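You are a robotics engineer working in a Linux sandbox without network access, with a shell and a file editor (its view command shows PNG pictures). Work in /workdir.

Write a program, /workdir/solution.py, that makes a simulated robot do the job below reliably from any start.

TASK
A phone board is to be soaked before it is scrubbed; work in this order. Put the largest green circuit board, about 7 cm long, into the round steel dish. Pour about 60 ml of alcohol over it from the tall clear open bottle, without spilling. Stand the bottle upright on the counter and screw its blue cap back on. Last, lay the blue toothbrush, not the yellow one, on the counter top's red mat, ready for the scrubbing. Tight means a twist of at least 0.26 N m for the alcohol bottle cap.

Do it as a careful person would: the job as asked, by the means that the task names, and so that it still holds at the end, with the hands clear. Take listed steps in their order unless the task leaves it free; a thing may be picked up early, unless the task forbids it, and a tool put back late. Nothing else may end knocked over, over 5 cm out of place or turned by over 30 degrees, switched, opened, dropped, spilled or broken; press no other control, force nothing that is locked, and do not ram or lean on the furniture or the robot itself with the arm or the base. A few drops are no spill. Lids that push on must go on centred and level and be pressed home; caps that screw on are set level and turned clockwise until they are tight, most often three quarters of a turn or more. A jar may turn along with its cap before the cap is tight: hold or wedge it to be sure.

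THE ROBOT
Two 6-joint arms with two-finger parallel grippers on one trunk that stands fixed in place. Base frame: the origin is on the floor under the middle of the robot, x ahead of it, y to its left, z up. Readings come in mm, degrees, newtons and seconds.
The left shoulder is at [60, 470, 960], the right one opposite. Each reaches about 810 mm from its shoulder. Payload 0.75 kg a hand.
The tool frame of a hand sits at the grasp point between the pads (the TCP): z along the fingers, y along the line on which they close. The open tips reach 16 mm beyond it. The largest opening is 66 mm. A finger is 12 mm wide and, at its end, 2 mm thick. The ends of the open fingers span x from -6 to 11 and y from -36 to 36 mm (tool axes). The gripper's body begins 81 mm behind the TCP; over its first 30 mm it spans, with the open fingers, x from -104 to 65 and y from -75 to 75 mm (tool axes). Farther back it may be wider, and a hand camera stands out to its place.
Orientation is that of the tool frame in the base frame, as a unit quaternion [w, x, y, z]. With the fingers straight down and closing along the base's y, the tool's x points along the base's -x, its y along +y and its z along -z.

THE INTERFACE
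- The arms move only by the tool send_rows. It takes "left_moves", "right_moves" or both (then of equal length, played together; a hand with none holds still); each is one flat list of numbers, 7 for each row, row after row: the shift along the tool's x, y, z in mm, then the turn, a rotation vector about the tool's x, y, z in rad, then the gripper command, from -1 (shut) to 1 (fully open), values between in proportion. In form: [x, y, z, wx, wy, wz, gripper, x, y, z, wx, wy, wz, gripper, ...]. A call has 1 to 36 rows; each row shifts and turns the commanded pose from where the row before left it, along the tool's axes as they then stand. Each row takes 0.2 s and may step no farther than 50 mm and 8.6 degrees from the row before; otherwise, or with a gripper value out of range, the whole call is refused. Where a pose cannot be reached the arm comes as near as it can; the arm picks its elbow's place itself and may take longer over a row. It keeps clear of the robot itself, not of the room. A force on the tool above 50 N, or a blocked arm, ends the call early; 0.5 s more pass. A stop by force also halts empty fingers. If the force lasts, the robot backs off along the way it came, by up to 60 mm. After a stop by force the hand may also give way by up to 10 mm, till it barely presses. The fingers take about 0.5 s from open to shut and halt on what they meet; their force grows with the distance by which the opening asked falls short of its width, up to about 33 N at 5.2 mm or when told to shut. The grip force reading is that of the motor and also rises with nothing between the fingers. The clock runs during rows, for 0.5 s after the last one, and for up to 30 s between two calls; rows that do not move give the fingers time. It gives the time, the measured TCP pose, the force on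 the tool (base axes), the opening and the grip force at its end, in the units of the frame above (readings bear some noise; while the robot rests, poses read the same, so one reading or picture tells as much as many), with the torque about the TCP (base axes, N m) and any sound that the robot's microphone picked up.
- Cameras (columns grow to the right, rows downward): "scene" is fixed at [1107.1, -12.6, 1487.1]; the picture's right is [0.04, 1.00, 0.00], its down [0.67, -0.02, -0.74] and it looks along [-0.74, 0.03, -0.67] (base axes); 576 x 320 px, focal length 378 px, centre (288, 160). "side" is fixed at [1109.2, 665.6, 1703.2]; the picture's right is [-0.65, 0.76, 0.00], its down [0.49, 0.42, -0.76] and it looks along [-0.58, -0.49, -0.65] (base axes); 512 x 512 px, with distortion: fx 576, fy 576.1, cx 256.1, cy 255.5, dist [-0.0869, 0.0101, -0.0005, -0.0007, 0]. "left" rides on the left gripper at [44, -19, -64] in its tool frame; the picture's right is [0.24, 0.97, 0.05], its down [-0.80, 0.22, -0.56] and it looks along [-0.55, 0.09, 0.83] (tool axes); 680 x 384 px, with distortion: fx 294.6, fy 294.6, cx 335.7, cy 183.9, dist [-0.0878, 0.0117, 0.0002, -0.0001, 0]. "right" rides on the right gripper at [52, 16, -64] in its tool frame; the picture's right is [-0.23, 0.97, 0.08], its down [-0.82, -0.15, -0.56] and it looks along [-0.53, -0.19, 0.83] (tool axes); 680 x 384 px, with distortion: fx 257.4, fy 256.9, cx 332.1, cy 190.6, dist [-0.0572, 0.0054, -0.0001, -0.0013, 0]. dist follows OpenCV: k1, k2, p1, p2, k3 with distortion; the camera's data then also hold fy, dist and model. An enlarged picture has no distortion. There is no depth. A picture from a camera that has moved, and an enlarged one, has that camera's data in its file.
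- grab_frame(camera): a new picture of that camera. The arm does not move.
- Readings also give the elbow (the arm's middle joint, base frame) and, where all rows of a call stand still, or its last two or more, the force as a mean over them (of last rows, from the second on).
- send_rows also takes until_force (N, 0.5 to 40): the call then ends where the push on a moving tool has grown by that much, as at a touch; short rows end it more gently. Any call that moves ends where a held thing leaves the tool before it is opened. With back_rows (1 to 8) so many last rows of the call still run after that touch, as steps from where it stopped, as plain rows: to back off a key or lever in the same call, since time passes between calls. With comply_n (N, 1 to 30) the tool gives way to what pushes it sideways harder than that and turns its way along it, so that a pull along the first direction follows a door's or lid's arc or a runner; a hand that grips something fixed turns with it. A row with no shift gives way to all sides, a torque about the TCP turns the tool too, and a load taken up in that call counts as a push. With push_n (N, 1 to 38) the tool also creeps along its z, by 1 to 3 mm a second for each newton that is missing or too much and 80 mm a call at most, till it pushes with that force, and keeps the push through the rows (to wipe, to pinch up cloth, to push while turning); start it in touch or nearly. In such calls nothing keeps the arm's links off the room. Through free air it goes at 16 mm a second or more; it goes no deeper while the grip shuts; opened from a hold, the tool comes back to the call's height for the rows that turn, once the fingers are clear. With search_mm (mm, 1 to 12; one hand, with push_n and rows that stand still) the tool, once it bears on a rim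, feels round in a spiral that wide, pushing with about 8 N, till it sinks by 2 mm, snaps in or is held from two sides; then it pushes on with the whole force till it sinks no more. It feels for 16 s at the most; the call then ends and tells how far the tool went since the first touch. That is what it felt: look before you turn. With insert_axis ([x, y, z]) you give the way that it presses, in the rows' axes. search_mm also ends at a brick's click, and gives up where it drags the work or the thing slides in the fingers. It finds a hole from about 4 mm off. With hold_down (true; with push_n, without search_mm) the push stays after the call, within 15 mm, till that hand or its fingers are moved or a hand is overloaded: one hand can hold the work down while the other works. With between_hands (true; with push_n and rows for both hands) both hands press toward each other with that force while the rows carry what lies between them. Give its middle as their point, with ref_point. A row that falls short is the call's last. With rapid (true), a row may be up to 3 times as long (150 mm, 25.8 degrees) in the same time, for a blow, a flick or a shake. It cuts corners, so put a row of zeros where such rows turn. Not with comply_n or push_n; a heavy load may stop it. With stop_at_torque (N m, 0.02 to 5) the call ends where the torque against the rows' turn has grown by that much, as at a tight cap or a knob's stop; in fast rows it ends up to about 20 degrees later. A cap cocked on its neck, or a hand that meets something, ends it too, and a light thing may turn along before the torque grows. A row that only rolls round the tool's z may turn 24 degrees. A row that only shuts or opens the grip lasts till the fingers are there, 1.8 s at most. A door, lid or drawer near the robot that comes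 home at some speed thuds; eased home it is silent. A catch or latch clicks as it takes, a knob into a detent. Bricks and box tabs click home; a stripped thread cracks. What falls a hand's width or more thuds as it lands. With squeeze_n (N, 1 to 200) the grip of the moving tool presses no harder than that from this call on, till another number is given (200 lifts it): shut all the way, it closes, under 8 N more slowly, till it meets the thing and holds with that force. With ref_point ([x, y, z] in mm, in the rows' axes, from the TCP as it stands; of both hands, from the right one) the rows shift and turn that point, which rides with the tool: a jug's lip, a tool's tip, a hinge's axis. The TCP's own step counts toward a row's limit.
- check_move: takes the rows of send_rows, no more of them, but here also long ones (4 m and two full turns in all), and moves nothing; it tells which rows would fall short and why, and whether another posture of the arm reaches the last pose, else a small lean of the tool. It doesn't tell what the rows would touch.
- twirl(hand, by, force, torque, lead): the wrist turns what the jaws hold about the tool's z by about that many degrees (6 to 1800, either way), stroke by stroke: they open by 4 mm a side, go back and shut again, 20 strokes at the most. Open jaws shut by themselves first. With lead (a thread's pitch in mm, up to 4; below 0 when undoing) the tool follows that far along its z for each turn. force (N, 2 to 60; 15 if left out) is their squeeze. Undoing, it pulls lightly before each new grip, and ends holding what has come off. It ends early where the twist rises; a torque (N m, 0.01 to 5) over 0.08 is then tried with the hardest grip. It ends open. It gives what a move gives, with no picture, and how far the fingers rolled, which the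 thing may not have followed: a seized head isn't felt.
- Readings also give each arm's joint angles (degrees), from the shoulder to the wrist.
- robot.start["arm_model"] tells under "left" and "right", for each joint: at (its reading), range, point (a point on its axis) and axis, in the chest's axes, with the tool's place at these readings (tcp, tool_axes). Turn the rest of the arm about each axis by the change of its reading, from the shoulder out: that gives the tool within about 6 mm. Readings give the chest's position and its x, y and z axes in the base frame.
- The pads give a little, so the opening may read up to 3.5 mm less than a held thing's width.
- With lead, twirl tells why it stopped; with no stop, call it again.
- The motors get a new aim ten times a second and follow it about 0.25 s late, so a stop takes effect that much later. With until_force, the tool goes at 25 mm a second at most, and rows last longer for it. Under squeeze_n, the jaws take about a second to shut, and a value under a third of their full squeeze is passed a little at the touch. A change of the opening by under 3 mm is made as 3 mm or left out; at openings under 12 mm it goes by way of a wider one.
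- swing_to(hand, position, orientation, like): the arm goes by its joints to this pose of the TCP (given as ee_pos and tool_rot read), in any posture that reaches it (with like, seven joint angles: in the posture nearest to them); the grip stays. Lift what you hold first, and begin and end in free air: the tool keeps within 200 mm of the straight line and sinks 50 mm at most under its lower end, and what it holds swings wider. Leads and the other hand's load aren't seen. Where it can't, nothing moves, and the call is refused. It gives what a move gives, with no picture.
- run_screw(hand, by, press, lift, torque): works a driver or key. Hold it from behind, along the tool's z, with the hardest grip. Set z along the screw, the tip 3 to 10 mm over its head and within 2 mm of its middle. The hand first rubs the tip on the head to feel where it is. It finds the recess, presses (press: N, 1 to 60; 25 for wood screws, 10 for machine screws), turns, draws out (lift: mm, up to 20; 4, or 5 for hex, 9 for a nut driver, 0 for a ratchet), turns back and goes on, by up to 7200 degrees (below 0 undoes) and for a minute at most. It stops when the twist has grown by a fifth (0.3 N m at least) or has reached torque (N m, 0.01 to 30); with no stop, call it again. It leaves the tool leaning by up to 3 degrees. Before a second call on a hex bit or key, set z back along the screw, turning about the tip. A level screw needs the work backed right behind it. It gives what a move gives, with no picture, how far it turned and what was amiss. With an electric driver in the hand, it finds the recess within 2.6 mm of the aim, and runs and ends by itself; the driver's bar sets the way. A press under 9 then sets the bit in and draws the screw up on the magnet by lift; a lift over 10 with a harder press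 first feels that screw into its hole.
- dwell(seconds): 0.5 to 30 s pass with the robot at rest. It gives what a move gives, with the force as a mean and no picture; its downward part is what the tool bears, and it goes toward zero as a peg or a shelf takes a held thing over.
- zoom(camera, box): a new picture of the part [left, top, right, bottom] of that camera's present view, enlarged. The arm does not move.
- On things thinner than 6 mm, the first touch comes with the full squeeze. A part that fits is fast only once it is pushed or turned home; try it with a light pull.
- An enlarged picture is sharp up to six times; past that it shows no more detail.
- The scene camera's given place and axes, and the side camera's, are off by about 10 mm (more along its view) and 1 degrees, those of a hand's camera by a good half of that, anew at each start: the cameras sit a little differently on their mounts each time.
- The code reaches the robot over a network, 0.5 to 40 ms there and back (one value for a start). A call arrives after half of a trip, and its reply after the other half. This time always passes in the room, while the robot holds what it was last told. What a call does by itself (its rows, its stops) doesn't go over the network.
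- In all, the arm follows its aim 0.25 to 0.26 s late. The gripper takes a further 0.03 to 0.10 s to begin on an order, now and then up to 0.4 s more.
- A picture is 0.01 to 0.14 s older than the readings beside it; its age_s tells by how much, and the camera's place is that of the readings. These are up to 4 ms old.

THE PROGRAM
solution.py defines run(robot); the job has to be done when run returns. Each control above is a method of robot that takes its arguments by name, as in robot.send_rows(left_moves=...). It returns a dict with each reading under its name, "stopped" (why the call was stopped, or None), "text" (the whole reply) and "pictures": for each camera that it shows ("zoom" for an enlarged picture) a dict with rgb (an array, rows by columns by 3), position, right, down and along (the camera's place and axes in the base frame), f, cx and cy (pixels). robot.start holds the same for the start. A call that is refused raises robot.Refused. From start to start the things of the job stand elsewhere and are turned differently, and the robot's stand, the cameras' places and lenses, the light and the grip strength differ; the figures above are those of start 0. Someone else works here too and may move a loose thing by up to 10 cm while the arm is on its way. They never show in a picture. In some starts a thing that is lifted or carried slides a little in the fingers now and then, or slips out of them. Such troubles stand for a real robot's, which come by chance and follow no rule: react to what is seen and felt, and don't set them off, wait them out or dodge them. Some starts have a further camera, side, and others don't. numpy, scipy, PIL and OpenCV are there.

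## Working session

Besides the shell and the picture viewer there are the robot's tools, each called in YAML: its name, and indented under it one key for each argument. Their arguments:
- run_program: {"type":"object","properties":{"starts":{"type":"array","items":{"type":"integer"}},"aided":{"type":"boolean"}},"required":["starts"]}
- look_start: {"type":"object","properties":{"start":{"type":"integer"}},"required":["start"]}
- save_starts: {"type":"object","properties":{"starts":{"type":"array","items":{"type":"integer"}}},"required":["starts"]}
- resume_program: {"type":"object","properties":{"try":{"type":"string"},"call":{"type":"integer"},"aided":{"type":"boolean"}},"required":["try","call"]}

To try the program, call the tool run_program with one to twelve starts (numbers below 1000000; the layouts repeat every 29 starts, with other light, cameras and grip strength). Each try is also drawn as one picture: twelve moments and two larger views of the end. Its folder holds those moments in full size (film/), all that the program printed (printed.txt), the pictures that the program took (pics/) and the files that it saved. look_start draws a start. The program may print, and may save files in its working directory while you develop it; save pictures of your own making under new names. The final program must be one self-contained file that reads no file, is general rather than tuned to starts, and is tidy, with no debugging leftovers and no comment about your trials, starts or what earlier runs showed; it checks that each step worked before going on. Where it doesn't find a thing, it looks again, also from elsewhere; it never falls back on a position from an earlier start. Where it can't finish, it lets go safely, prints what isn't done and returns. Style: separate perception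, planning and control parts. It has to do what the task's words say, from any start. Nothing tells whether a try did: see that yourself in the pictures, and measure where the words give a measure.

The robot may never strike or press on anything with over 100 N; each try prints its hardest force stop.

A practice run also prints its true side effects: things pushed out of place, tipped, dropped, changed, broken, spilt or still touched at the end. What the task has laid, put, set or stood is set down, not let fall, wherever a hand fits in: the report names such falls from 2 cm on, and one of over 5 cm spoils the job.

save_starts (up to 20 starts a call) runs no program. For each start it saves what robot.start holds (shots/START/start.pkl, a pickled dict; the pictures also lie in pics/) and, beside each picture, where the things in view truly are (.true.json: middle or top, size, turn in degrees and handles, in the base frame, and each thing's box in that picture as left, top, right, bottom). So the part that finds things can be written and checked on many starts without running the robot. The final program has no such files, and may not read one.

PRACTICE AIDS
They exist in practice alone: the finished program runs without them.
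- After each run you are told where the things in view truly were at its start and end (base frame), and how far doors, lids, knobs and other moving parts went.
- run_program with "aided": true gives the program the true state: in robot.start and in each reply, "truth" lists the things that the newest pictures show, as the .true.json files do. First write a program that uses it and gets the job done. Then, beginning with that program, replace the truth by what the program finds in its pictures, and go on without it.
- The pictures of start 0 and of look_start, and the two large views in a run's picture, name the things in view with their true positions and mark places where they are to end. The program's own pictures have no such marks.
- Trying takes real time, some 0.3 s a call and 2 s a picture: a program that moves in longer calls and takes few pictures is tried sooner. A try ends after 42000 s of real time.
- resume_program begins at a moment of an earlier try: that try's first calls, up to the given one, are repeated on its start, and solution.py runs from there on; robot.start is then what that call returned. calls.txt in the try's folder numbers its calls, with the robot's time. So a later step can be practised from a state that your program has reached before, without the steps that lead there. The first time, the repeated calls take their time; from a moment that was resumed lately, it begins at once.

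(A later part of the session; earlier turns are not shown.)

```bash
cd /workdir && cat src/70_job.py
```

```text
# ======================================================================================
# The job
# ======================================================================================

DOSE, LEAST_DOSE = 60.0, 54.0
CAP_TWIST = 0.52
# The gaps that show a good grip on each thing, and the squeeze in N.
HOLDS = {"board": ((30, 34.5), 16), "bottle": ((47, 60), 25), "cap": ((24, 32), 18),
         "brush": ((6, 18), 18)}


class Job:
    """The steps of the job. Each can be begun anew after a Trouble."""

    def __init__(self, robot):
        self.robot = robot
        self.arms = self.left, self.right = [Arm(robot, hand) for hand in HANDS]
        self.left.other, self.right.other = self.right, self.left
        self.scene = self.plan = None
        self.origins, self.mislaid = {}, set()
        self.full = self.volume = None
        self.lag, self.swept = LIP_LAG, []

    # ---- looking ---------------------------------------------------------------------

    def survey(self):
        """Look at the counter from all round, calibrate the arms and find the things."""
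        views = []
        for arm in self.arms:
            arm.swing(rest_posture(arm))
        for arm in self.arms:
            for place in SURVEY:
                arm.follow([arm.nominal.solve(mirrored(arm.hand, *place), arm.q)], 44, 7.8)
                views.append(arm.look())
            arm.follow([rest_posture(arm)], 44, 7.8)
        models, points, miss = calibrate(self.robot.start, views)[:3]
        if miss > 0.8:
            raise Trouble("the arms' pictures don't agree")
        for arm in self.arms:
            arm.model = models[arm.hand]
            for view in (view for view in views if view.hand == arm.hand):
                view.frame, view.blockers = arm.model.camera(view.q), arm.blockers(view.q, view.gap)[:4]
        rough = rough_counter_height(points)
        found = {name: locate(name, views, rough, height_doubt=5) for name in LEAST_SCORE}
        things = {name: frame for name, frame in found.items() if frame is not None}
        if "mat" not in things or len(things) < 4:
            raise Trouble(f"not found: {', '.join(found.keys() - things.keys())}")
        counter = np.median([frame[2, 3] for name, frame in things.items() if name not in ("mat", "board")])
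        for frame in things.values():
            frame[2, 3] = counter
        self.scene = Scene(counter, Ground(views, counter, things), things)
        self.plan = Planner(self.scene)
        for name in found.keys() - things.keys():
            self.seek(name)

    def seek(self, name):
        """Look for a thing from several sides: near where it was, then all over the counter."""
        free = [arm for arm in self.arms if not arm.held]
        for arm in free:
            arm.open_to(WIDEST_GAP)
        found = self.seek_near(name, free) if name in self.scene.things else None
        if found is None:
            views = []
            for arm in free:
                self.go_to_rest(*free)
                for place in SURVEY[::2]:
                    self.go(arm, arm.model.postures(mirrored(arm.hand, *place))[0])
                    views.append(arm.look())
            found = locate(name, views, self.scene.counter)
        if found is None:
            raise Trouble(f"the {name} is nowhere to be seen")
        self.scene.things[name] = found
        self.mislaid.discard(name)
        self.go_to_rest(*free)

    def seek_near(self, name, arms):
        near, views = self.scene.things[name][:3, 3], []
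        arm = min(arms, key=lambda arm: norm(arm.tool[:3, 3] - near))
        for _ in range(3):
            avoid = [heading(near - view.eye) for view in views]
            self.go(arm, self.plan.vantage(arm, near, 62, 340, avoid))
            views.append(arm.look())
            found = locate(name, views, self.scene.counter, near, 150) if views[1:] else None
            if found is not None:
                return found
        return None

    def recheck(self, name, views):
        """Update a thing's place. Returns its move as a frame, or None if plans have to be redone."""
        before = self.scene.things[name]
        found = confirm(name, views, before)
        if found is None:
            self.seek(name)
            return None
        self.scene.things[name] = found
        return found @ inverse(before) if max(apart(found, before)) < 11 else None

    def watch(self, arm, name, dip, distance):
        """A picture from some way off that shows a thing in its known place."""
        arm.open_to(WIDEST_GAP)
        for _ in range(3):
            self.go(arm, self.plan.vantage(arm, self.scene.things[name][:3, 3], dip, distance))
            view = arm.look()
            if self.recheck(name, [view]) is not None:
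                return view
        raise Trouble(f"the {name} can't be seen well")

    def on_counter(self, frame):
        """The level frame on the counter under a frame."""
        return pose(rot("z", heading(frame[:3, 0])), [*frame[:2, 3], self.scene.counter])

    # ---- moving ----------------------------------------------------------------------

    def go(self, arm, q):
        if np.abs(q - arm.goal).max() > 0.05:
            arm.follow(self.plan.route(arm, q), *((24, 6) if arm.held else (38, 7.5)))

    def go_to_rest(self, *arms):
        for arm in arms:
            self.go(arm, rest_posture(arm))

    def come_to(self, arm, name, choose):
        """Go to where a chosen approach to a thing begins; returns the pose in which it ends."""
        for _ in range(4):
            choice = choose()
            if choice.q is None:
                raise Trouble(f"the {arm.hand} hand can't get at the {name}")
            self.go(arm, choice.q)
            move = self.recheck(name, [arm.look()])
            if move is not None:
                return move @ choice.tool
        raise Trouble(f"the {name} doesn't stay in its place")

    def take_hold(self, arm, name):
        arm.take_hold(name, self.scene.things[name], *HOLDS[name])
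        self.origins[name] = self.scene.things.pop(name)

    def pick_up(self, arm, name):
        if name in self.mislaid:
            self.seek(name)
        arm.open_to(WIDEST_GAP)
        tool = self.come_to(arm, name, lambda: self.plan.pick(arm, name))
        arm.open_to(GAPS[name][0])
        arm.line(shifted(tool, 22 * UP))
        move = self.recheck(name, [arm.look()])
        if move is None:
            raise Trouble(f"the {name} was moved")
        if name == "cap":
            arm.creep(move @ tool, 0.9)
        else:
            arm.creep(shifted(move @ tool, 4 * UP), 1.1)
            arm.touch_down(move @ tool)
        self.take_hold(arm, name)
        arm.line(shifted(arm.tool, 25 * UP), mm=8)

    def grip_bottle(self, arm, choose):
        arm.open_to(WIDEST_GAP)
        tool = self.come_to(arm, "bottle", choose)
        arm.line(shifted(tool, -48 * unit(tool[:3, 2] * [1, 1, 0])))
        move = self.recheck("bottle", [arm.look()])
        if move is None:
            raise Trouble("the bottle was moved")
        arm.creep(move @ tool, 2.5)
        self.take_hold(arm, "bottle")

    def let_go_of_bottle(self, arm):
        self.scene.things["bottle"] = self.on_counter(arm.load)
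        arm.open_to(WIDEST_GAP)
        arm.line(backed_off(arm.tool), mm=10)
        arm.regain_aim()

    def let_go(self, arm, rise):
        self.scene.things[arm.held[0]] = self.on_counter(arm.load)
        self.mislaid.add(arm.held[0])
        arm.open_to(GAPS[arm.held[0]][1])
        arm.line(shifted(arm.tool, rise * UP), mm=10)

    def check_load(self, arm):
        """See how the held thing sits in the fingers."""
        found = in_fingers(arm.held[0], [arm.look(at_load=True)], arm.load, arm.tool)
        if found is not None:
            arm.held = arm.held[0], inverse(arm.tool) @ found

    def holder(self, name):
        return next((arm for arm in self.arms if arm.held and arm.held[0] == name), None)

    def set_bottle_down(self, arm, path):
        """Carry the bottle along a path that ends on the counter, and let go of it there."""
        tool = arm.model.tool(path[-1])
        arm.follow([q for q in path if arm.model.tool(q)[2, 3] > tool[2, 3] + 6], 12, 4)
        arm.creep(shifted(tool, 7 * UP), 3)
        arm.touch_down(tool)
        self.let_go_of_bottle(arm)

    def recover(self):
        """Take stock after a Trouble and bring the hands into free air."""
        for arm in (self.right, self.left):
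            arm.read(self.robot.dwell(seconds=1))
            if arm.held and arm.gap < arm.least_gap:
                self.scene.things[arm.held[0]] = self.on_counter(arm.load)
                self.mislaid.add(arm.held[0])
                arm.held = None
            height = arm.tool[2, 3] - self.scene.counter
            if arm is self.holder("bottle"):
                if "bottle" in self.scene.things:
                    continue
                arm.line(shifted(arm.tool, np.clip(self.scene.counter + 30 - arm.load[2, 3], 2, 30) * UP))
            elif arm.tool[2, 2] > -0.6 and height < BOTTLE_HEIGHT:
                arm.open_to(WIDEST_GAP)
                if norm((self.scene.things["bottle"] - arm.tool)[:2, 3]) < 50:
                    arm.line(backed_off(arm.tool), mm=10)
            else:
                if not arm.held and arm.grip == -1:
                    arm.open_to(min(arm.gap + 8, WIDEST_GAP))
                arm.follow([self.plan.raised(arm, arm.q, height + 45)], 10)
            arm.regain_aim()

    # ---- board -----------------------------------------------------------------------

    def put_board_in_dish(self):
        arm = self.holder("board")
        if arm is None:
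            arm = min(self.arms, key=lambda arm: self.plan.pick(arm, "board").cost)
            self.go_to_rest(arm.other)
            if "board" in self.mislaid and self.board_is_in(arm):
                return
            self.pick_up(arm, "board")
        self.check_load(arm)
        tool = self.come_to(arm, "dish", lambda: self.plan.place(arm, "board", arm.grasp))
        tool = tool @ arm.held[1]
        self.check_load(arm)
        arm.creep(shifted(tool @ arm.grasp, 14 * UP), 2.5)
        if arm.touch_down(tool @ arm.grasp) > 10:
            raise Trouble("the board doesn't go into the dish")
        self.let_go(arm, 60)
        if not self.board_is_in(arm):
            raise Trouble("the board isn't in the dish")

    def board_is_in(self, arm):
        view = self.watch(arm, "dish", 72, 250)
        note("in dish", view)
        inside = board_in_dish(view, self.scene.things["dish"])
        if inside:
            del self.scene.things["board"]
        return inside

    # ---- alcohol ---------------------------------------------------------------------

    def pour_alcohol(self):
        arm = self.holder("bottle")
        if arm is None:
            self.go_to_rest(*self.arms)
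            arm = self.right if self.plan.take_bottle(self.right).cost < 20 else min(
                self.arms, key=lambda arm: self.plan.take_bottle(arm).cost)
            self.grip_bottle(arm, lambda: self.plan.take_bottle(arm))
        frames = self.bring_to_dish(arm)
        if self.volume is None:
            self.volume = self.full = self.measure(arm, DOSE, 200)
            if self.volume is None:
                raise Trouble("the level in the bottle can't be seen")
        for _ in range(3):
            if self.full - self.volume >= LEAST_DOSE:
                return
            tilts = self.tip(arm, frames)
            expected = volume_after(self.volume, tilts, self.lag)
            seen = self.measure(arm, expected - 22, min(expected + 35, self.volume + 3))
            note("POURED", self.volume, expected, seen, max(tilts), self.lag, np.array(tilts)[:0], lambda: tilts)
            if seen is not None:
                self.lag = min(np.arange(-20, 40, 0.5),
                               key=lambda lag: abs(volume_after(self.volume, tilts, lag) - seen))
            self.volume = expected if seen is None else seen
        if self.full - self.volume < LEAST_DOSE:
            raise Trouble(f"only {self.full - self.volume:.0f} ml are poured")

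    def bring_to_dish(self, arm):
        """Hold the bottle upright beside the dish; returns its frames by tilt for the pour."""
        self.go_to_rest(arm.other)
        self.check_load(arm)
        frames = self.plan.pour(arm, arm.goal, arm.grasp)
        if frames is None:
            raise Trouble("the bottle can't be brought over the dish")
        arm.follow(self.plan.carry(arm, arm.goal, arm.grasp, frames(0)), 12, 4)
        self.check_load(arm)
        self.swept = arm.path([frames(tilt) @ arm.grasp for tilt in range(0, 97, 8)])[::2]
        self.go(arm.other, self.lookout(arm))
        return frames

    def lookout(self, arm, avoid=()):
        """The posture from which the other hand watches this one pour."""
        return self.plan.vantage(arm.other, apply(arm.load, 70 * UP), 52, 250, avoid, self.swept,
                                 apply(self.scene.things["dish"], DISH_HEIGHT * UP))

    def measure(self, arm, least, most):
        """The millilitres in the bottle that this arm holds upright, seen by the other; or None."""
        avoid = []
        for _ in range(3):
            if avoid:
                self.go(arm.other, self.lookout(arm, avoid))
            view = arm.other.zoom(apply(arm.load, 1.15 * SKINS["bottle"]))
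            note("level", view, arm.load)
            volume = volume_seen(view, arm.load, least, most)
            if volume is not None:
                return volume
            avoid.append(heading(arm.load[:3, 3] - view.eye))
        return None

    def tip(self, arm, frames):
        """Pour what is missing of the dose and right the bottle; returns the rows' tilts."""
        way_in, way_out = dose_tilts(self.volume, self.full - DOSE, self.lag)
        dish, tilt = self.scene.things["dish"], 0

        def turn_to(goal):
            tilts = np.linspace(tilt, goal, int(abs(goal - tilt) / 6) + 2)[1:]
            arm.line(*[frames(t) @ arm.grasp for t in tilts])
            return goal

        def rows(tilts):
            arm.play([arm.path([frames(t) @ arm.grasp])[-1] for t in tilts])
            return tilts[-1]

        try:
            for goal in (30, way_in[0] - 2):
                tilt = turn_to(goal)
                self.check_load(arm)
                found = confirm("dish", [arm.other.look()], dish)
                if found is None or apart(found, dish)[0] > 9:
                    self.mislaid.add("dish")
                    raise Trouble("the dish was moved")
            tilt = rows(way_in)
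            errors = [arm.tilt - tilt]
            note("top", tilt, arm.tilt, arm)
            tilt = rows(way_out)
        finally:
            turn_to(0)
        self.check_load(arm)
        return np.add([*way_in, *way_in[-1:] * PAUSE_ROWS, *way_out], errors[0])

    def stand_bottle(self):
        arm = self.holder("bottle")
        if arm:
            self.go_to_rest(arm.other)
            self.check_load(arm)
            path = self.plan.stand(arm, arm.grasp, self.right) or self.way_back(arm)
            self.set_bottle_down(arm, path)
            if self.recheck("bottle", [arm.look()]) is not None:
                return
        self.seek("bottle")

    def way_back(self, arm):
        """The path that returns the bottle to where it was taken from."""
        path = self.plan.carry(arm, arm.goal, arm.grasp, self.origins["bottle"])
        if path is None:
            raise Trouble("there is no place to stand the bottle")
        return path

    # ---- cap -------------------------------------------------------------------------

    def screw_cap_on(self):
        holder, capper = self.left, self.right
        if not holder.held:
            self.go_to_rest(capper)
            self.grip_bottle(holder, lambda: self.plan.steady(holder))
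            self.scene.things["bottle"] = self.on_counter(holder.load)
        if not capper.held:
            self.pick_up(capper, "cap")
        self.seat_cap(capper)
        self.tighten(capper)
        capper.open_to(WIDEST_GAP)
        capper.line(shifted(capper.tool, 26 * UP), mm=10)
        capper.regain_aim()
        view = capper.look(at_load=True)
        note("capped", view)
        confirm("cap", [view], shifted(self.scene.things["bottle"], 136 * UP))
        self.go_to_rest(capper)
        self.let_go_of_bottle(holder)
        self.go_to_rest(holder)

    def seat_cap(self, arm):
        """Set the cap on the neck, with the wrist wound back for a whole turn."""
        bottle = self.scene.things["bottle"]
        outward = heading(bottle[:3, 3] - arm.model.shoulder)

        def over_lip(height):
            turn = pointing(outward, 90, -160)
            return pose(turn, apply(bottle, (BOTTLE_HEIGHT + height) * UP) - turn @ arm.held[1][:3, 3])

        self.go(arm, arm.model.postures(over_lip(HOVER["cap"]))[0])
        self.check_load(arm)
        for height in (14, 5):
            found, support = fit_outline("neck", [arm.look()], bottle, [3, 3, 0, 0, 0, 0], (6, 3, 1.5))
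            note("neck", support, (found - bottle)[:3, 3])
            bottle = found if support > 0.4 else bottle
            arm.creep(over_lip(height), 0.3 * height)
        for rows, feel in ((6, {"push_n": 6}), (2, {"push_n": 8, "search_mm": 5})):
            arm.roll(0, rows, squeeze_n=200, **feel)
            note("seated", arm.load[2, 3] - bottle[2, 3], (arm.load - bottle)[:2, 3])
            if arm.load[2, 3] < bottle[2, 3] + BOTTLE_HEIGHT - 5.5:
                return
        raise Trouble("the cap doesn't go onto the neck")

    def tighten(self, arm):
        """Turn the seated cap home, then on in small steps until the twist shows it tight."""
        for _ in range(4):
            room = 160 - arm.q[5]
            arm.roll(room, int(room / 10) + 1, push_n=5, stop_at_torque=0.2)
            if arm.reply["stopped"]:
                twists = []
                while len(twists) < 14 and arm.q[5] < 172:
                    twists.append(arm.roll(1, 1))
                    if twists[-1] > CAP_TWIST or (len(twists) > 4 and min(twists[-4:]) > 0.4):
                        return
            if arm.q[5] > 120:
                arm.grip = 0.3
                arm.roll(0, 3)
                arm.roll(-180, 15)
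                arm.grip = -1.0
                arm.roll(0, 5)
        raise Trouble("the cap doesn't get tight")

    # ---- brush -----------------------------------------------------------------------

    def lay_brush_on_mat(self):
        arm = self.right
        if not arm.held:
            self.pick_up(arm, "brush")
        choice = self.plan.place(arm, "brush", arm.grasp)
        if choice.q is None:
            raise Trouble("the mat is out of reach")
        self.go(arm, choice.q)
        if mat_share(arm.look(), self.on_counter(choice.tool @ arm.held[1])) < 0.6:
            self.mislaid.add("mat")
            raise Trouble("the mat was moved")
        arm.creep(shifted(choice.tool, 8 * UP), 3)
        arm.touch_down(choice.tool)
        self.let_go(arm, 40)
        self.scene.things["brush"][2, 3] += 2
        view = self.watch(arm, "brush", 62, 300)
        note("on mat", view)
        if not mat_share(view, self.scene.things["brush"]) > 0.85:
            raise Trouble("the brush isn't on the mat")
        self.go_to_rest(arm)


def run(robot):
    job = Job(robot)
    for step in (job.survey, job.put_board_in_dish, job.pour_alcohol, job.stand_bottle, job.screw_cap_on,
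                 job.lay_brush_on_mat):
        note("step", step.__name__, job)
        for attempt in range(5):
            try:
                if attempt:
                    job.recover()
                    for name in job.mislaid & {"dish", "mat", "bottle"}:
                        job.seek(name)
                step()
                break
            except Trouble as trouble:
                note("TROUBLE", str(trouble))
                print(step.__name__, str(trouble)[:90])
        else:
            return
```

```bash
cd /workdir && for f in hook res ed lv sv tr tc x1 e10 e11 e12 l1; do echo "#### $f"; cat dev/$f.py; done; cat tmp/b.py; ls; ls runs 2>/dev/null | tail -30
```

```text
#### hook


import pickle as _pk, os as _os, traceback as _tb, time as _time
np.set_printoptions(precision=1,suppress=True,linewidth=190,legacy='1.25')
_N=[]; _F=open('notes.txt','w'); _S=int(_os.getcwd().split('start')[-1].split('_')[0]) if 'start' in _os.getcwd() else 0
def _fmt(x):
    if isinstance(x,View): return f'V{x.n}'
    if isinstance(x,(float,np.floating)): return f'{x:.2f}'
    if isinstance(x,np.ndarray) and x.shape==(4,4): return str(x[:3,3])
    if isinstance(x,dict): return str(x.get('stopped'))+' | '+' / '.join(l for l in x['text'].split('\n') if not l.startswith(('left','right','chest','truth')))[:500]
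    return str(x) if not callable(x) and not isinstance(x,(Job,Arm)) else ''
_X={}
def note(tag,*a):
    if tag=='view':
        v=a[0]; v.n=len(_rec.log); _N.append((tag,v.n,v)); return
    _N.append((tag,len(_rec.log),*[('V',x.n) if isinstance(x,View) else x for x in a if not callable(x) and not isinstance(x,(Job,Arm,dict))]))
    if tag!='sent': print(len(_rec.log),_rec.t,tag,*map(_fmt,a),file=_F,flush=True)
    if tag=='step': _save(a[1],a[0])
    if tag in _X: _X[tag](*a)
def _save(job,name):
    if job.scene is None: return
    d=dict(call=len(_rec.log),arms=[{k:(v.__dict__ if isinstance(v,ArmModel) else v) for k,v in a.__dict__.items() if k not in('robot','other','reply')} for a in job.arms],scene=(job.scene.counter,job.scene.ground.__dict__,job.scene.things),job={k:v for k,v in job.__dict__.items() if k not in('robot','arms','left','right','scene','plan')})
    _pk.dump(d,open(f'state_{name}.pkl','wb'))
class _Rec:
    def __init__(s,r): s._r=r; s.log=[]; s.start=r.start; s.Refused=r.Refused; s.t=0
    def __getattr__(s,n):
        f=getattr(s._r,n)
        def g(**k):
            try: r=f(**k)
            except s.Refused as e:
                s.log.append((n,k,str(e))); raise
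            s.t=r.get('t',s.t); s.log.append((n,k,{**r,'pictures':None,'wall':_time.time()})); return r
        return g
_run=run
def run(robot):
    global _rec
    _rec=_Rec(robot)
    try: _run(_rec)
    except Exception: print(_tb.format_exc(),file=_F,flush=True); print(_tb.format_exc()[-120:])
    finally:
        _pk.dump((_rec.start,_rec.log),open('log.pkl','wb'))
        _pk.dump([(*n[:2],{k:v for k,v in n[2].__dict__.items() if k not in('cues','hidden')}) if n[0]=='view' else n for n in _N],open('notes.pkl','wb'))
#### res
def restore(robot,run0,step,first=None):
    import glob
    run0=glob.glob(f'/workdir/runs/{run0}_start{_S}')[0]
    robot.start=_pk.load(open((f'/workdir/runs/{first}_start{_S}' if first else run0)+'/log.pkl','rb'))[0]; d=_pk.load(open(f'{run0}/state_{step}.pkl','rb')); job=Job(robot); job.__dict__.update(d['job'])
    for a,s in zip(job.arms,d['arms']):
        for k,v in s.items():
            if k in('model','nominal'): m=ArmModel.__new__(ArmModel); m.__dict__=v; v=m
            setattr(a,k,v)
    G=Ground.__new__(Ground); G.__dict__=d['scene'][1]; job.scene=Scene(d['scene'][0],G,d['scene'][2]); job.plan=Planner(job.scene)
    return job
def tru(arm,name):
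    o=[o for o in arm.reply['truth'] if o['name']==name][0]; return np.r_[o['centre'],o['yaw'],o['tilt']]
#### ed
def edit(p,*pairs):
    s=open(p).read()
    for a,b in zip(pairs[::2],pairs[1::2]):
        assert s.count(a)==1,(p,a,s.count(a)); s=s.replace(a,b)
    open(p,'w').write(s)
def cut(p,a,b,new):
    s=open(p).read(); i=s.index(a); j=s.index(b,i+1) if b else len(s); open(p,'w').write(s[:i]+new+s[j:])
#### lv
import pickle,sys,glob,json
for _f in sorted(glob.glob('/workdir/src/[1-6]*.py')): exec(compile(open(_f).read(),_f,'exec'))
np.set_printoptions(precision=2,suppress=True,linewidth=190,legacy='1.25')
def loadviews(run):
    out=[]
    for d in pickle.load(open(f'/workdir/runs/{run}/views.pkl','rb')):
        v=View(d,d['frame'],d['hand'],d['q'],d['gap']); v.name=d['name']; v.d=d; out.append(v)
    return out
def circ(c,r,R=np.eye(3),n=90):
    a=np.linspace(0,2*np.pi,n,endpoint=False); return np.array(c)+np.c_[r*np.cos(a),r*np.sin(a),0*a]@R.T
def dots(im,px,col=(255,0,0),s=1,r=0):
    for p in np.reshape(px,(-1,2)):
        if np.all(np.abs(p)<5000): cv2.circle(im,tuple(np.round((p+.5)*s-.5).astype(int).tolist()),r,col,-1)
def big(v,s): return cv2.resize(v.rgb if hasattr(v,'rgb') else v,None,fx=s,fy=s,interpolation=cv2.INTER_CUBIC if s>=1 else cv2.INTER_AREA)
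def show(ims,cols=2,name='m'):
    H=max(i.shape[0] for i in ims); W=max(i.shape[1] for i in ims); rows=(len(ims)+cols-1)//cols
    M=np.zeros((rows*H,cols*W,3),np.uint8)
    for k,i in enumerate(ims):
        if i.ndim==2: i=np.dstack([i]*3)
        M[(k//cols)*H:(k//cols)*H+i.shape[0],(k%cols)*W:(k%cols)*W+i.shape[1]]=i
    cv2.imwrite(f'/workdir/tmp/{name}.png',M[...,::-1])
def logviews(run,errs=None):
    st,log=pickle.load(open(f'/workdir/runs/{run}/log.pkl','rb')); e=np.load(f'/workdir/runs/{errs or run}/err.npy'); out=[]
    for n,k,r in log:
        if n in('grab_frame','zoom') and k['camera'] in HANDS:
            h=k['camera']; p=r['pictures'][h if n=='grab_frame' else 'zoom']; N=ArmModel(st,h); M=ArmModel(st,h,e[HANDS.index(h)])
            q=min(N.postures(picture_pose(p)@inverse(N.mount)),key=lambda x:abs(x-last[h]).sum()); out.append(View(p,M.camera(q),h,q,gaps[h]))
        elif not isinstance(r,str):
            for h in HANDS:
                if h+'_joint angles' in r: last[h]=np.array(r[h+'_joint angles'])[ArmModel.MOVING]; gaps[h]=r[h+'_finger_gap']
    return st,out
last={}; gaps={}
NAMES=dict(board='donor board',dish='steel wash dish',bottle='alcohol bottle',cap='alcohol bottle cap',brush='old toothbrush',mat='red heat mat')
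def calviews(run):
    st,V=logviews(run); e=np.load(f'/workdir/runs/{run}/err.npy'); M={h:ArmModel(st,h,x) for h,x in zip(HANDS,e)}
    for v in V: v.blockers=[apply(M[v.hand].tool(v.q),wire(p,6)) for p in finger_parts(v.gap)+body_parts(v.gap,0)[:2]]
    T={o['name']:o for o in st['truth']}
    return V,T,M
def note(*a): pass
def notes(run):
    N=pickle.load(open(glob.glob(f'/workdir/runs/{run}')[0]+'/notes.pkl','rb')); V={}
    for n in N:
        if n[0]=='view': v=View.__new__(View); v.__dict__=n[2]; V[n[1]]=v
    return [(n[0],n[1],*[V[x[1]] if isinstance(x,tuple) and x[:1]==('V',) else x for x in n[2:]]) for n in N if n[0]!='view'],V
def picviews(run):
    from PIL import Image
    d=glob.glob(f'/workdir/runs/{run}')[0]; S=pickle.load(open(d+'/state_put_board_in_dish.pkl','rb')); out=[]
    def mk(x): m=ArmModel.__new__(ArmModel); m.__dict__=x; return m
    for f in sorted(glob.glob(d+'/pics/*.png')):
        h=f[:-4].split('_')[-1]
        if h not in HANDS or '/000_' in f: continue
        p=json.load(open(f[:-3]+'json')); p['rgb']=np.array(Image.open(f).convert('RGB')); a=S['arms'][HANDS.index(h)]; N,M=mk(a['nominal']),mk(a['model'])
        q=N.postures(picture_pose(p)@inverse(N.mount))[0]; v=View(p,M.camera(q),h,q,66); v.blockers=[apply(M.tool(q),wire(x,6)) for x in finger_parts(66)+body_parts(66,0)[:2]]; out.append(v)
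    return out,S
#### sv
exec(open('/workdir/dev/lv.py').read())
# show views: cols scale run:n,n run:tag ...
ims=[]
for a in sys.argv[3:]:
    run,w=a.split(':')
    for d in sorted(glob.glob('runs/'+run)):
        N,V=notes(d[5:])
        for x in w.split(','):
            for v in ([V[int(x)]] if x.isdigit() else list(V.values())[int(x):] if x[0]=='-' else [y for n in N if n[0]==x for y in n if isinstance(y,View)]):
                im=big(v,float(sys.argv[2])).copy(); cv2.putText(im,f'{d[14:]}:{v.n}',(4,16),0,.5,(255,255,0),2); ims.append(im)
show(ims,int(sys.argv[1]))
#### tr
exec(open('/workdir/dev/lv.py').read())
# truth changes along a run
for run in sys.argv[1:]:
    st,log=pickle.load(open(glob.glob(f'runs/{run}')[0]+'/log.pkl','rb')); last={o['name']:np.r_[o.get('centre') or o['top'],o.get('tilt',0)] for o in st['truth']}
    for i,(n,k,r) in enumerate(log):
        if isinstance(r,str): print(i+1,'REFUSED',r); continue
        for o in r.get('truth') or []:
            p=np.r_[o.get('centre') or o['top'],o.get('tilt',0)]
            if norm(p-last.get(o['name'],p))>1.5: print(i+1,r.get('t'),o['name'],p,o['yaw'])
            last[o['name']]=p
#### tc
exec(open('/workdir/dev/lv.py').read())
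# cap and bottle truth: run a b
for a in sys.argv[1:]:
    run,w=a.split(':'); st,log=pickle.load(open(glob.glob(f'runs/{run}')[0]+'/log.pkl','rb')); print(run)
    for i in eval('np.r_['+w.replace('-',':')+']'):
        n,k,r=log[i-1]; T={o['name']:o for o in r.get('truth') or []}
        print(' ',i,r.get('t'),*[(k,T[NAMES[k]]['centre'],T[NAMES[k]]['yaw'],T[NAMES[k]]['tilt']) for k in('bottle','cap') if NAMES[k] in T],r.get('right_ft_force'),r.get('left_finger_gap'),(r.get('stopped') or '')[30:200],[l for l in r['text'].split('\n') if 'ound' in l or 'heard' in l])
#### x1
def _top(tilt,t,arm):
    T={o['name']:o for o in arm.reply.get('truth') or []}; b=T.get('alcohol bottle')
    if b: note('true tilt',b['tilt'],b['foot_top_z'],b['centre'],apply(arm.load,74*UP))
    note('pouring',arm.other.look())
def _poured(*a): _N.append(('tilts',0,a[-1]()))
_X.update(top=_top,POURED=_poured)
#### e10
def tb(arm):
    arm.read(arm.robot.dwell(seconds=0.5)); 
    o=[o for o in (arm.reply.get('truth') or []) if o['name']=='donor board']
    if not o:
        r=arm.robot.grab_frame(camera='scene'); o=[o for o in r['truth'] if o['name']=='donor board']
    o=o[0]; return np.r_[o['centre'],o['yaw'],o['tilt']]
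def _run(robot):
    job=restore(robot,'025','put_board_in_dish'); arm=job.left; z=job.scene.counter
    way=None
    for x,y,gap,sq,lean,turn,roll,press in TESTS:
        t=tb(arm); B=pose(rot('z',t[3]),[t[0],t[1],z])
        arm.regain_aim()
        opts=[pose(None,[0,y,0])@top_grasp(x,1,90-90*w+turn,lean,roll) for w in (1,-1)]
        opts=[(np.abs(q-arm.q).sum(),k,q) for k,g in enumerate(opts) for q in [arm.model.solve(shifted(B@g,24*UP),arm.q)] if q is not None and q[4]>0 for k in [k]]
        _,k,q=min(opts); g=pose(None,[0,y,0])@top_grasp(x,1,90-90*(1,-1)[k]+turn,lean,roll)
        arm.grip=2*gap/66-1
        if way is None or np.abs(q-arm.q).max()>30: job.go(arm,job.plan.raised(arm,q,70))
        way=1; arm.follow([q],20)
        F=confirm('board',[arm.look()],B); B=B if F is None else F
        arm.creep(shifted(B@g,4*UP),1.5); h=arm.touch_down(B@g); out=[]
        def st(tag):
            u=tb(arm); d=apply(inverse(pose(rot('z',t[3]),t[:3])),u[:3]); out.append(f'{tag} {arm.gap:.1f} {np.round(d)} {wrap(u[3]-t[3]):.0f}/{u[4]:.0f}')
        try:
            if press: arm.line(shifted(arm.tool,-press*UP),free=False)
            arm.grip=-1; arm.send([arm.aim]*5,squeeze_n=sq); st('shut')
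            T0=arm.tool; arm.line(shifted(T0,8*UP),mm=8); st('up')
            arm.line(shifted(T0,[15,30,25]),shifted(T0,8*UP),mm=24); st('wait')
            arm.line(shifted(T0,0.5*UP),mm=8)
        except Trouble as e: st('LOST')
        note('TEST',x,y,gap,sq,lean,turn,roll,press,'|',k,round(h,1),' | '.join(out))
        arm.open_to(gap); arm.line(shifted(arm.tool,24*UP))
TESTS=[(x,7,17,12,0,0,0,0) for x in (-33.5,-32,-31,-35,-36.5,-38)]+[(-33.5,7,17,12,l,0,0,0) for l in (12,-20)]
#### e11
def _run(robot):
    job=restore(robot,'025','screw_cap_on'); holder,arm=job.left,job.right
    job.go_to_rest(arm); job.grip_bottle(holder, lambda: job.plan.steady(holder)); bottle=job.scene.things['bottle']=job.on_counter(holder.load)
    job.pick_up(arm,'cap'); outward=heading(bottle[:3,3]-arm.model.shoulder)
    def over(h,d=(0,0)):
        turn=pointing(outward,90,-160); return pose(turn,apply(bottle,(BOTTLE_HEIGHT+h)*UP)-turn@arm.held[1][:3,3]+rot('z',outward)@[*d,0])
    job.go(arm,arm.model.postures(over(26))[0])
    f,s=fit_outline('cap',[arm.look(at_load=True)],arm.load,[3,2,3,0,0,0],(6,3,1.5),arm.tool[:3,:3]); note('cap',s,(inverse(arm.tool)@f-arm.held[1])[:3,3]); arm.held='cap',inverse(arm.tool)@f
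    for h in (14,3):
        bottle,s=fit_outline('neck',[arm.look()],bottle,[3,3,0,0,0,0],(6,3,1.5)); arm.creep(over(h),0.3*h)
    job.scene.things['bottle']=bottle; note('step','seat',job)
    rel=lambda:np.round(rot('z',-outward)@((arm.load-bottle)[:3,3]-148*UP),1)
    def tr(): return tru(arm,'alcohol bottle cap')[[0,1,2,4]]-tru(arm,'alcohol bottle')[[0,1,2,4]]
    for d in [(0,0),(1,0),(-1,0),(0,1),(0,-1),(.7,.7),(-.7,.7),(.7,-.7),(-.7,-.7)]:
        arm.line(over(7,d)); arm.creep(over(2,d),0.6); a=rel(); arm.line(over(-1,d),mm=1.5,free=False); b=rel(); arm.line(over(-4,d),mm=3,free=False)
        v=arm.look(); f,s=fit_outline('neck',[v],bottle,[3,3,0,0,0,0],(6,3,1.5))
        note('TEST peck',d,a,b,rel(),arm.reply['right_ft_force'][2],tr(),rot('z',-outward)@(f-bottle)[:3,3])
    for d in [(1.5,0),(-1.5,0),(0,1.5),(0,-1.5)]:
        arm.line(over(7,d)); arm.creep(over(2,d),0.6); arm.line(over(-2,d),mm=1.5,free=False); a=rel(); out=[]
        s=np.sqrt(np.arange(1,37)/36); P=np.c_[np.cos(s*6*np.pi),np.sin(s*6*np.pi)]*2.6*s[:,None]+d
        for part in np.split(P,4):
            arm.play([arm.path([over(-2.5,p)])[-1] for p in part]); out.append(f'{part[-1]}{rel()}')
        arm.line(over(-4.5,(0,0)),mm=1.5,free=False)
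        note('TEST spiral',d,a,*out,rel(),tr())
#### e12
def _run(robot):
    job=restore(robot,'029','seat','025'); holder,arm=job.left,job.right; bottle=job.scene.things['bottle']; outward=heading(bottle[:3,3]-arm.model.shoulder)+180
    def over(h,tilt=0,x=0,d=(0,0,0)):
        level=pointing(180,90,-160); tool=pose(level,-level@arm.held[1][:3,3]-[12,0,0])
        return pose(rot('z',outward),apply(bottle,148*UP))@pose(rot('y',tilt),np.add([12+x,0,h],d))@tool
    rel=lambda:np.round(rot('z',-outward)@((arm.load-bottle)[:3,3]-148*UP),1)
    def tr(): return np.r_[tru(arm,'alcohol bottle cap')[[0,1,2]]-tru(arm,'alcohol bottle')[[0,1,2]],tru(arm,'alcohol bottle cap')[4],tru(arm,'alcohol bottle')[4]]
    arm.send([arm.aim]*2,squeeze_n=200)
    for d in [(0,0,0),(1.5,0,0),(-1.5,0,0),(0,2,0),(0,-1.2,0),(0,0,1.5),(0,0,-1.5),(1,-1,1),(1,1.5,-1),(0,0,0)]:
        arm.line(over(9,0,0,d)); arm.line(over(6,18,3,d)); arm.creep(over(-2.5,18,3,d),2.5); a=rel()
        arm.line(over(-3,18,-3,d),mm=1.5,free=False); b=rel(); tb=tr()
        arm.line(over(-3.5,8,-3,d),over(-5,0,-2,d),mm=1.5,degrees=2,free=False); c=rel(); tc=tr()
        arm.line(over(-7,0,0,d),mm=2,free=False)
        note('TEST',d,a,b,tb,c,tc,rel(),arm.reply['right_ft_force'][2],tr())
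#### l1
exec(open('/workdir/dev/lv.py').read())
ims=[]
def note(tag,*a):
    if tag!='wall': return
    print(name,np.array(a[:-1]),end=' '); logs,ins,fall,tint,sc=a[-1]()
    im=np.clip(np.exp(logs-np.median(logs[200:300],axis=(0,1)))*120,0,255); im[~ins]*=.4
    g=lambda x:np.dstack([np.clip(128+128*x,0,255)*ins]*3)
    parts=[im]+([g(fall/.2),g(tint/.04)] if FULL else [])+[np.zeros((len(sc),40,3))]
    for r,s in enumerate(sc): parts[-1][r,:int(max(s,0)*25)]=255
    im=np.hstack(parts).astype(np.uint8); im[sc.argmax(),90:110]=(255,0,0); im=im[::-1].copy(); cv2.putText(im,f'{name} {a[2]:.1f}',(2,374),0,.45,(255,255,0)); ims.append(im)
FULL=int(sys.argv[1])
for a in sys.argv[2:]:
    for d in sorted(glob.glob('runs/'+a)):
        if d.endswith('007_start22'): L=[(k,v,v.d['B']) for k,v in enumerate(loadviews(d[5:])) if v.name=='level'][::2]
        else: L=[(n[2].n,n[2],n[3]) for n in notes(d[5:])[0] if n[0]=='level']
        for k,v,B in L: name=f'{d[14:]}:{k}'; print(volume_seen(v,B,0,250))
show(ims,3 if FULL else 8)
exec(open('/workdir/dev/lv.py').read())
def mk(x): m=ArmModel.__new__(ArmModel); m.__dict__=x; return m
for run in ['023_start2','023_start21']+[f'025_start{s}' for s in (6,7,8,9,10,11,12,13,25)]:
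    N,V=notes(run); S=pickle.load(open(f'runs/{run}/state_put_board_in_dish.pkl','rb')); B=S['scene'][2]['board']
    ns=[n[1] for n in N if n[0]=='confirm' and n[2]=='board'][:2]; out=[]
    for n in ns:
        F=confirm('board',[V[n]],B); out.append(None if F is None else round((F-B)[2,3],1))
    k=[i for i,n in enumerate(N) if n[0]=='hold'][0]; h=[n for n in N[:k] if n[0]=='touch'][-1][3][2]
    print(run,out,round(h,1),end=' ')
    if not glob.glob(f'runs/{run}/state_pour_alcohol.pkl'): print(); continue
    S=pickle.load(open(f'runs/{run}/state_pour_alcohol.pkl','rb')); B=S['scene'][2]['bottle']; M={a['hand']:mk(a['model']) for a in S['arms']}
    def note(tag,*a):
        if tag=='confirm' and a[0]=='bottle': print('%.2f'%a[2],np.round(a[3],1),end=' ')
        if tag=='fingers': print('| %.2f'%a[1],np.round(a[2],1),round(a[3][1],1),end=' ')
        if tag=='wall': print('W',np.array(a[:-1]),end=' ')
    for n in [n[1] for n in N if n[0]=='confirm' and n[2]=='bottle'][:2]: B=confirm('bottle',[V[n]],B)
    H=None
    for n in [n for n in N if n[0]=='fingers' and n[2]=='bottle' or n[0]=='level'][:7]:
        v=V[n[1]]
        if n[0]=='level': volume_seen(v,n[3],50,200); continue
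        tool=M[v.hand].tool(v.q); H=inverse(tool)@B if H is None else H; F=in_fingers('bottle',[v],tool@H,tool); H=H if F is None else inverse(tool)@F
    print()
dev
pics
runs
shots
solution.py
src
start0
tmp
023_start2
023_start21
024_start10
024_start11
024_start12
024_start13
024_start15
024_start16
024_start18
024_start25
024_start6
024_start7
024_start8
024_start9
025_start10
025_start11
025_start12
025_start13
025_start25
025_start6
025_start7
025_start8
025_start9
026_start11
027_start11
028_start11
029_start10
030_start10
031_start10
032_start8
```

```bash
cd /workdir && grep TEST runs/028_start11/notes.txt runs/032_start8/notes.txt | cut -c1-250; grep TEST runs/031_start10/notes.txt | cut -c1-260; echo; cut -c1-200 runs/025_start13/notes.txt; df -h /workdir | tail -1
```

```text
runs/028_start11/notes.txt:18 118.6 TEST -32 7 18 5 0 0 0 0 | 1 -1.00 shut 7.8 [1. 1. 0.] -1/0 | up 7.8 [1. 1. 8.] -1/0 | wait 7.8 [1. 1. 8.] -1/0
runs/028_start11/notes.txt:37 146.9 TEST -32 7 18 10 0 0 0 0 | 1 -0.80 shut 7.5 [0. 1. 0.] -1/0 | up 7.5 [1. 2. 8.] -1/0 | wait 7.5 [1. 2. 8.] -1/0
runs/028_start11/notes.txt:56 175.1 TEST -32 7 18 18 0 0 0 0 | 1 -0.70 shut 7.5 [-1.  1.  0.] -1/0 | up 7.5 [-1.  1.  7.] -1/0 | wait 7.5 [-1.  1.  7.] -1/0
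runs/028_start11/notes.txt:75 202.8 TEST -32 7 18 30 0 0 0 0 | 1 -0.80 shut 7.5 [0. 1. 0.] -1/0 | up 7.5 [0. 1. 9.] -1/0 | wait 7.5 [0. 1. 9.] -1/0
runs/028_start11/notes.txt:90 222.9 TEST -30.50 7 18 10 15 0 0 0 | 1 0.30 shut 7.8 [-1. -1.  0.] -1/0 | LOST 0.0 [-0.  0.  0.] -2/0
runs/028_start11/notes.txt:110 252.4 TEST -30.50 7 18 10 -15 0 0 0 | 1 -1.40 shut 7.8 [-1.  1.  0.] -3/0 | up 7.8 [-2.  1.  9.] -3/0 | wait 7.8 [-1.  1.  9.] -3/1
runs/028_start11/notes.txt:125 272.5 TEST -30.50 7 18 10 0 0 0 0 | 1 0.50 shut 7.5 [1. 1. 0.] 0/0 | LOST 0.0 [ 1. -1.  0.] -1/0
runs/028_start11/notes.txt:141 295.6 TEST -30.50 7 14 10 0 90 0 0 | 1 0.60 shut 4.9 [1. 1. 0.] 1/0 | LOST 0.0 [ 1. -1.  0.] 1/0
runs/028_start11/notes.txt:160 325.8 TEST 14 -14 20 8 0 0 0 0 | 0 0.60 shut 0.0 [0. 0. 0.] 0/0 | up 0.0 [0. 0. 0.] 0/0 | wait 0.0 [0. 0. 0.] 0/0
runs/032_start8/notes.txt:17 115.7 TEST -33.50 7 17 12 0 0 0 0 | 0 1.40 shut 0.0 [ 0. 11.  0.] -1/0 | up 0.0 [ 0. 11.  0.] -1/0 | wait 0.0 [ 0. 11.  0.] -1/0
runs/032_start8/notes.txt:32 135.3 TEST -32 7 17 12 0 0 0 0 | 0 0.80 shut 7.9 [-0.  3.  0.] -2/0 | LOST 0.0 [-0.  2.  0.] -2/0
runs/032_start8/notes.txt:52 161.2 TEST -31 7 17 12 0 0 0 0 | 0 -0.90 shut 7.9 [1. 2. 0.] 0/0 | up 7.9 [1. 3. 9.] 0/0 | wait 7.9 [-0.  2.  8.] 0/0
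runs/032_start8/notes.txt:70 185.5 TEST -35 7 17 12 0 0 0 0 | 0 1.80 shut 0.0 [0. 9. 0.] 0/0 | up 0.0 [0. 9. 0.] 0/0 | wait 0.0 [0. 9. 0.] 0/0
runs/032_start8/notes.txt:89 211.0 TEST -36.50 7 17 12 0 0 0 0 | 0 -0.50 shut 7.9 [1. 3. 0.] -4/0 | up 7.9 [ 0.  5. 10.] -4/0 | wait 7.9 [1. 4. 9.] -4/0
runs/032_start8/notes.txt:108 236.0 TEST -38 7 17 12 0 0 0 0 | 0 -0.80 shut 7.9 [0. 0. 0.] -3/0 | up 7.9 [-0.  2.  9.] -3/0 | wait 7.9 [0. 0. 8.] -3/0
runs/032_start8/notes.txt:126 260.3 TEST -33.50 7 17 12 12 0 0 0 | 0 0.90 shut 0.0 [-0.  6.  3.] 1/6 | up 0.0 [-0.  6.  0.] 1/0 | wait 0.0 [-0.  6.  0.] 1/0
runs/032_start8/notes.txt:145 286.6 TEST -33.50 7 17 12 -20 0 0 0 | 0 0.50 shut 0.0 [-2.  5.  0.] -1/0 | up 0.0 [-2.  5.  0.] -1/0 | wait 0.0 [-2.  5.  0.] -1/0
9 348.9 TEST (0, 0, 0) [ 2.9 -0.6  1.8] [-1.3 -0.3  0.5] [ 0. -2. 80. 19.  1.] [-2.8 -0.2 -3.8] [ 1.  1. 76.  2.  1.] [-0.7 -0.3 -4.5] 5.00 [ 0.  0. 75.  2.  1.]
17 363.8 TEST (1.5, 0, 0) [ 6.6 -1.2 -0.2] [-0.6  0.1  1.7] [-1. -2. 81. 19.  1.] [-1.   0.7 -3.1] [ 2.  0. 77.  2.  1.] [ 0.6 -0.3 -7. ] 2.10 [ 0.  0. 72.  1.  1.]
25 378.7 TEST (-1.5, 0, 0) [ 2.9 -0.6 -0.3] [-3.5  0.7  0.5] [ 0. -1. 80. 17.  0.] [-4.1  1.4 -3.4] [ 2.  1. 77.  1.  1.] [-2.1  0.5 -6.9] 4.30 [ 1.  0. 73.  1.  1.]
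37 399.7 TEST (0, 2, 0) [ 3.9 -0.5  0.3] [-0.5 -0.8 -1.2] [-1. -1. 79. 17.  1.] [-3.2  0.8 -3.8] [ 2.  1. 76.  1.  1.] [-1.5  0.  -6.9] 4.00 [ 1.  1. 73.  1.  1.]
45 414.5 TEST (0, -1.2, 0) [ 4.1 -1.5  1.2] [-1.5 -0.2 -0.4] [ 0. -1. 79. 16.  1.] [-3.2  0.7 -3.7] [ 2.  1. 76.  1.  1.] [-1.2  0.4 -6.8] 3.70 [ 1.  1. 73.  1.  1.]
53 429.4 TEST (0, 0, 1.5) [4.6 0.3 1.4] [-1.9 -0.2  3.2] [-1. -1. 83. 16.  1.] [-2.3 -0.2 -3. ] [ 1.  1. 77.  1.  1.] [-0.4 -0.2 -4.1] 4.70 [ 0.  0. 75.  1.  1.]
61 444.1 TEST (0, 0, -1.5) [ 3.2 -0.1  0.6] [-2.3  0.6 -0.6] [ 0. -1. 79. 17.  1.] [-2.4  0.6 -6.9] [ 1.  0. 73.  1.  1.] [-1.8  0.7 -6.6] 4.60 [ 1.  1. 72.  1.  1.]
69 458.9 TEST (1, -1, 1) [ 4.6 -1.4  1.5] [-1.1 -0.5  3.3] [ 0. -1. 82. 17.  1.] [-2.9  0.  -2.5] [ 2.  2. 76.  1.  1.] [ 0.1 -0.1 -6.4] 3.40 [ 1.  1. 72.  1.  1.]
79 476.9 TEST (1, 1.5, -1) [ 4.7 -0.5  0.5] [-1.6 -0.2 -2.6] [ 0.  0. 77. 16.  2.] [-1.9  1.1 -4.8] [ 2.  1. 75.  2.  2.] [-0.2 -0.2 -6.8] 4.00 [ 1.  1. 73.  1.  1.]
87 491.8 TEST (0, 0, 0) [3.1 0.4 1.7] [-1.7  0.5  0.7] [ 1. -1. 80. 17.  2.] [-3.   1.2 -3.7] [ 3.  2. 76.  1.  2.] [-1.2  0.4 -6.3] 4.30 [ 1.  1. 72.  2.  2.]

0 0 step survey 
52 91.1 locate board 24 0.78 1.00 [294.  326.  784.5] 96.00
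52 91.1 locate dish 24 0.50 0.97 [389.2  31.2 784.4] 0.00
52 91.1 locate bottle 24 0.88 0.73 [ 463.9 -105.1  785.2] 0.00
52 91.1 locate cap 24 0.86 1.00 [ 399.1 -138.7  784.5] 0.00
52 91.1 locate brush 24 0.76 0.99 [ 524.3 -337.9  784.7] -78.17
52 91.1 locate mat 24 0.91 1.00 [596.  -62.  784.5] 102.00
52 91.1 step put_board_in_dish 
56 116.2 confirm board 0.49 0.96 [-2.4 -0.8  0. ] 0.10
59 120.1 confirm board 0.53 0.96 [-0.  -0.2  0. ] 0.06
62 125.5 creep [0.7] [-0.2  0.7 -0.3] 0.23
63 126.8 touch 0 [ 0.2  1.  -0.3] 8.10
64 128.2 touch 2 [ 0.5  0.8 -0.5] 12.90
65 129.5 touch 4 [ 0.9  0.5 -0.5] 17.60
67 132.3 hold board 32.00 [ 7.4 -1.3 16.6]
69 134.2 fingers board 0.83 [ 0.4  0.5 -0.4] [ 0.2  0.5 -0.6]
71 138.3 confirm dish inf 0.79 [0.5 1.  0. ] 0.00
72 138.3 fingers board 0.85 [-0.1 -0.   0.5] [ 0.2 -0.  -0.1]
75 142.9 creep [0.4] [ 0.3 -0.2 -0. ] 0.10
76 144.7 touch 0 [0.1 0.2 1.9] 6.90
77 146.0 touch 2 [ 0.4 -0.4  2. ] 12.30
83 153.9 confirm dish inf 1.00 [-0.2 -0.1  0. ] 0.00
83 153.9 in dish V83
83 153.9 busy 0.83
83 153.9 step pour_alcohol 
87 163.7 confirm bottle inf 0.81 [0.3 2.5 1.9] 0.00
89 165.3 confirm bottle inf 0.80 [-0.2 -0.3  0.2] 0.00
92 169.9 creep [0.6] [-0.2  0.1 -1.1] 0.37
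93 171.8 hold bottle 49.60 [58.4 -1.3 18.6]
94 171.8 fingers bottle 0.62 [-0.4 -1.6  0.1] [-0.1  1.2  0.3]
96 178.3 fingers bottle 0.75 [ 0.2  0.5 -0.1] [-0.1 -0.1  0.6]
98 181.6 level V98 [305.7 -15.9 796.6]
98 181.6 wall 0.91 85.80 155.42 1.00 0.61 
100 184.8 fingers bottle 0.71 [-0.5 -0.4  0.2] [ 0.1  0.1 -0.2]
101 184.8 confirm dish inf 0.98 [-0.3 -0.5  0. ] 0.00
103 188.4 fingers bottle 0.63 [ 0.7  0.7 -0.3] [-0.1 -0.3  0.4]
104 188.4 confirm dish inf 0.89 [-0.1 -0.6  0. ] 0.00
105 194.9 top 89.79 89.82 
105 194.9 true tilt 88 [818.0, 899.0] [312.0, -14.0, 858.0] [314.1 -13.3 856.3]
106 194.9 pouring V106
109 204.7 fingers bottle 0.77 [-0.2 -0.2  0.4] [-0.   0.3  0.1]
110 204.7 level V110 [308.4 -14.4 799.1]
110 204.7 wall 0.89 86.00 103.69 0.96 0.51 
110 204.7 POURED 155.42 95.14 103.69 89.82 8.00 [] 
112 208.0 fingers bottle 0.69 [-0.1 -0.6 -0.3] [ 0.1  0.1 -0.3]
113 208.0 confirm dish inf 0.94 [-0.1 -0.6  0. ] 0.00
115 211.8 fingers bottle 0.69 [ 0.2  0.7 -0.1] [-0.1 -0.3  0.2]
116 211.8 confirm dish inf 0.94 [ 0.  -0.7  0. ] 0.00
117 215.7 top 90.15 90.10 
117 215.7 true tilt 89 [818.0, 898.0] [312.0, -14.0, 858.0] [314.2 -13.2 856.2]
118 215.7 pouring V118
121 225.4 fingers bottle 0.71 [0.1 0.3 0.1] [-0.   0.2  0.1]
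122 225.4 level V122 [308.  -14.8 799.2]
122 225.4 wall 0.90 86.00 95.32 0.96 0.47 
122 225.4 POURED 103.69 95.58 95.32 90.10 16.50 [] 
122 225.4 step stand_bottle 
124 228.8 fingers bottle 0.73 [-0.1 -0.5  0.2] [ 0.  -0.1 -0. ]
124 228.8 stand 42.36
128 236.9 creep [0.5] [ 0.4  0.1 -0.6] 0.20
129 238.4 touch 0 [0.8 0.3 2.7] 7.70
130 239.8 touch 2 [1.1 0.7 2.8] 9.70
134 244.7 confirm bottle inf 0.94 [0.7 0.9 1.9] 0.00
134 244.7 step screw_cap_on 
138 255.3 confirm bottle inf 0.90 [ 1.1 -3.   0.3] 0.00
140 256.9 confirm bottle inf 0.90 [0.1 0.7 0. ] 0.00
143 261.4 creep [0.4] [ 0.4 -0.1 -0.2] 0.36
144 263.6 hold bottle 49.60 [70.2 -0.9  7.8]
147 267.9 confirm cap inf 0.98 [-0.3  0.6  0. ] 0.00
150 271.3 confirm cap inf 0.96 [-0.1 -0.3  0. ] 0.00
153 275.9 creep [0.7] [0.6 0.3 0.5] 0.20
154 278.2 hold cap 28.60 [ 0.9  0.4 17.8]
158 290.7 fingers cap 1.00 [-0.7 -0.4  0.4] [ 0.1 -1.6  0. ]
159 290.7 neck 0.83 [-1.8 -0.4  0. ]
162 295.4 creep [0.7] [ 0.4 -0.2  1. ] 0.24
163 295.4 neck 0.75 [-0.5 -0.1  0. ]
166 299.9 creep [1.1] [-0.9 -0.3 -1. ] 0.27
167 301.9 roll 0 -159.70 [337.7 -57.4 950.2] 28.60 0.02 None
167 301.9 seated 147.42 [-0.2  1. ]
168 306.5 roll 0 -159.70 [339.7 -56.9 940.6] 28.60 -0.02 stopped in row 3 (right hand): it sank and bears again, or is held from two sides; the commanded pose is now the measured one
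168 306.5 seated 137.81 [1.7 1.4]
169 312.9 roll 319.70 113.70 [338.7 -55.6 938. ] 28.60 -0.08 stopped in row 30 (right hand): the torque grew by the amount asked; the commanded pose is now the measured one
170 313.8 roll 1 114.10 [338.7 -55.6 938.1] 28.60 0.11 None
171 314.7 roll 1 115.00 [338.7 -55.6 938.1] 28.60 0.05 None
172 315.6 roll 1 115.90 [338.7 -55.6 938.1] 28.60 0.09 None
173 316.6 roll 1 116.80 [338.7 -55.6 938.1] 28.60 0.06 None
174 317.5 roll 1 117.70 [338.7 -55.7 938.1] 28.60 0.12 None
175 318.4 roll 1 118.80 [338.6 -55.8 938.1] 28.60 0.09 None
176 319.3 roll 1 119.50 [338.6 -55.8 938.1] 28.60 0.17 None
177 320.2 roll 1 119.70 [338.7 -55.7 938. ] 28.60 0.40 None
178 321.1 roll 1 119.80 [338.7 -55.7 938. ] 28.60 0.51 None
179 322.1 roll 1 120.10 [338.7 -55.7 938. ] 28.60 0.76 None
183 325.8 capped V183
183 325.8 confirm cap inf 0.98 [-1.8  3.1  0. ] 0.00
188 340.2 step lay_brush_on_mat 
191 344.7 confirm brush inf 0.91 [0.3 0.1 0. ] 0.06
194 347.8 confirm brush inf 0.91 [0.3 0.1 0. ] 0.30
197 352.4 creep [0.6] [-0.1  0.5 -0.4] 0.35
198 353.7 touch 0 [-0.2 -0.2  1.8] 7.80
199 355.0 touch 2 [-0.1 -0.3  1.8] 12.10
201 358.1 hold brush 13.90 [-6.   0.5 21.2]
205 369.0 red 1.00 72
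208 373.6 creep [1.0] [-0.3 -0.9  0.3] 0.36
209 375.1 touch 0 [ 2.2 -1.8  1.3] 4.60
210 376.4 touch 2 [ 2.6 -1.5  0.8] 5.10
216 384.3 confirm brush inf 0.97 [-1.5 -0.3  0. ] 0.83
216 384.3 on mat V216
216 384.3 red 0.99 900
/dev/vda        252G  3.9G   78G   5% /
```

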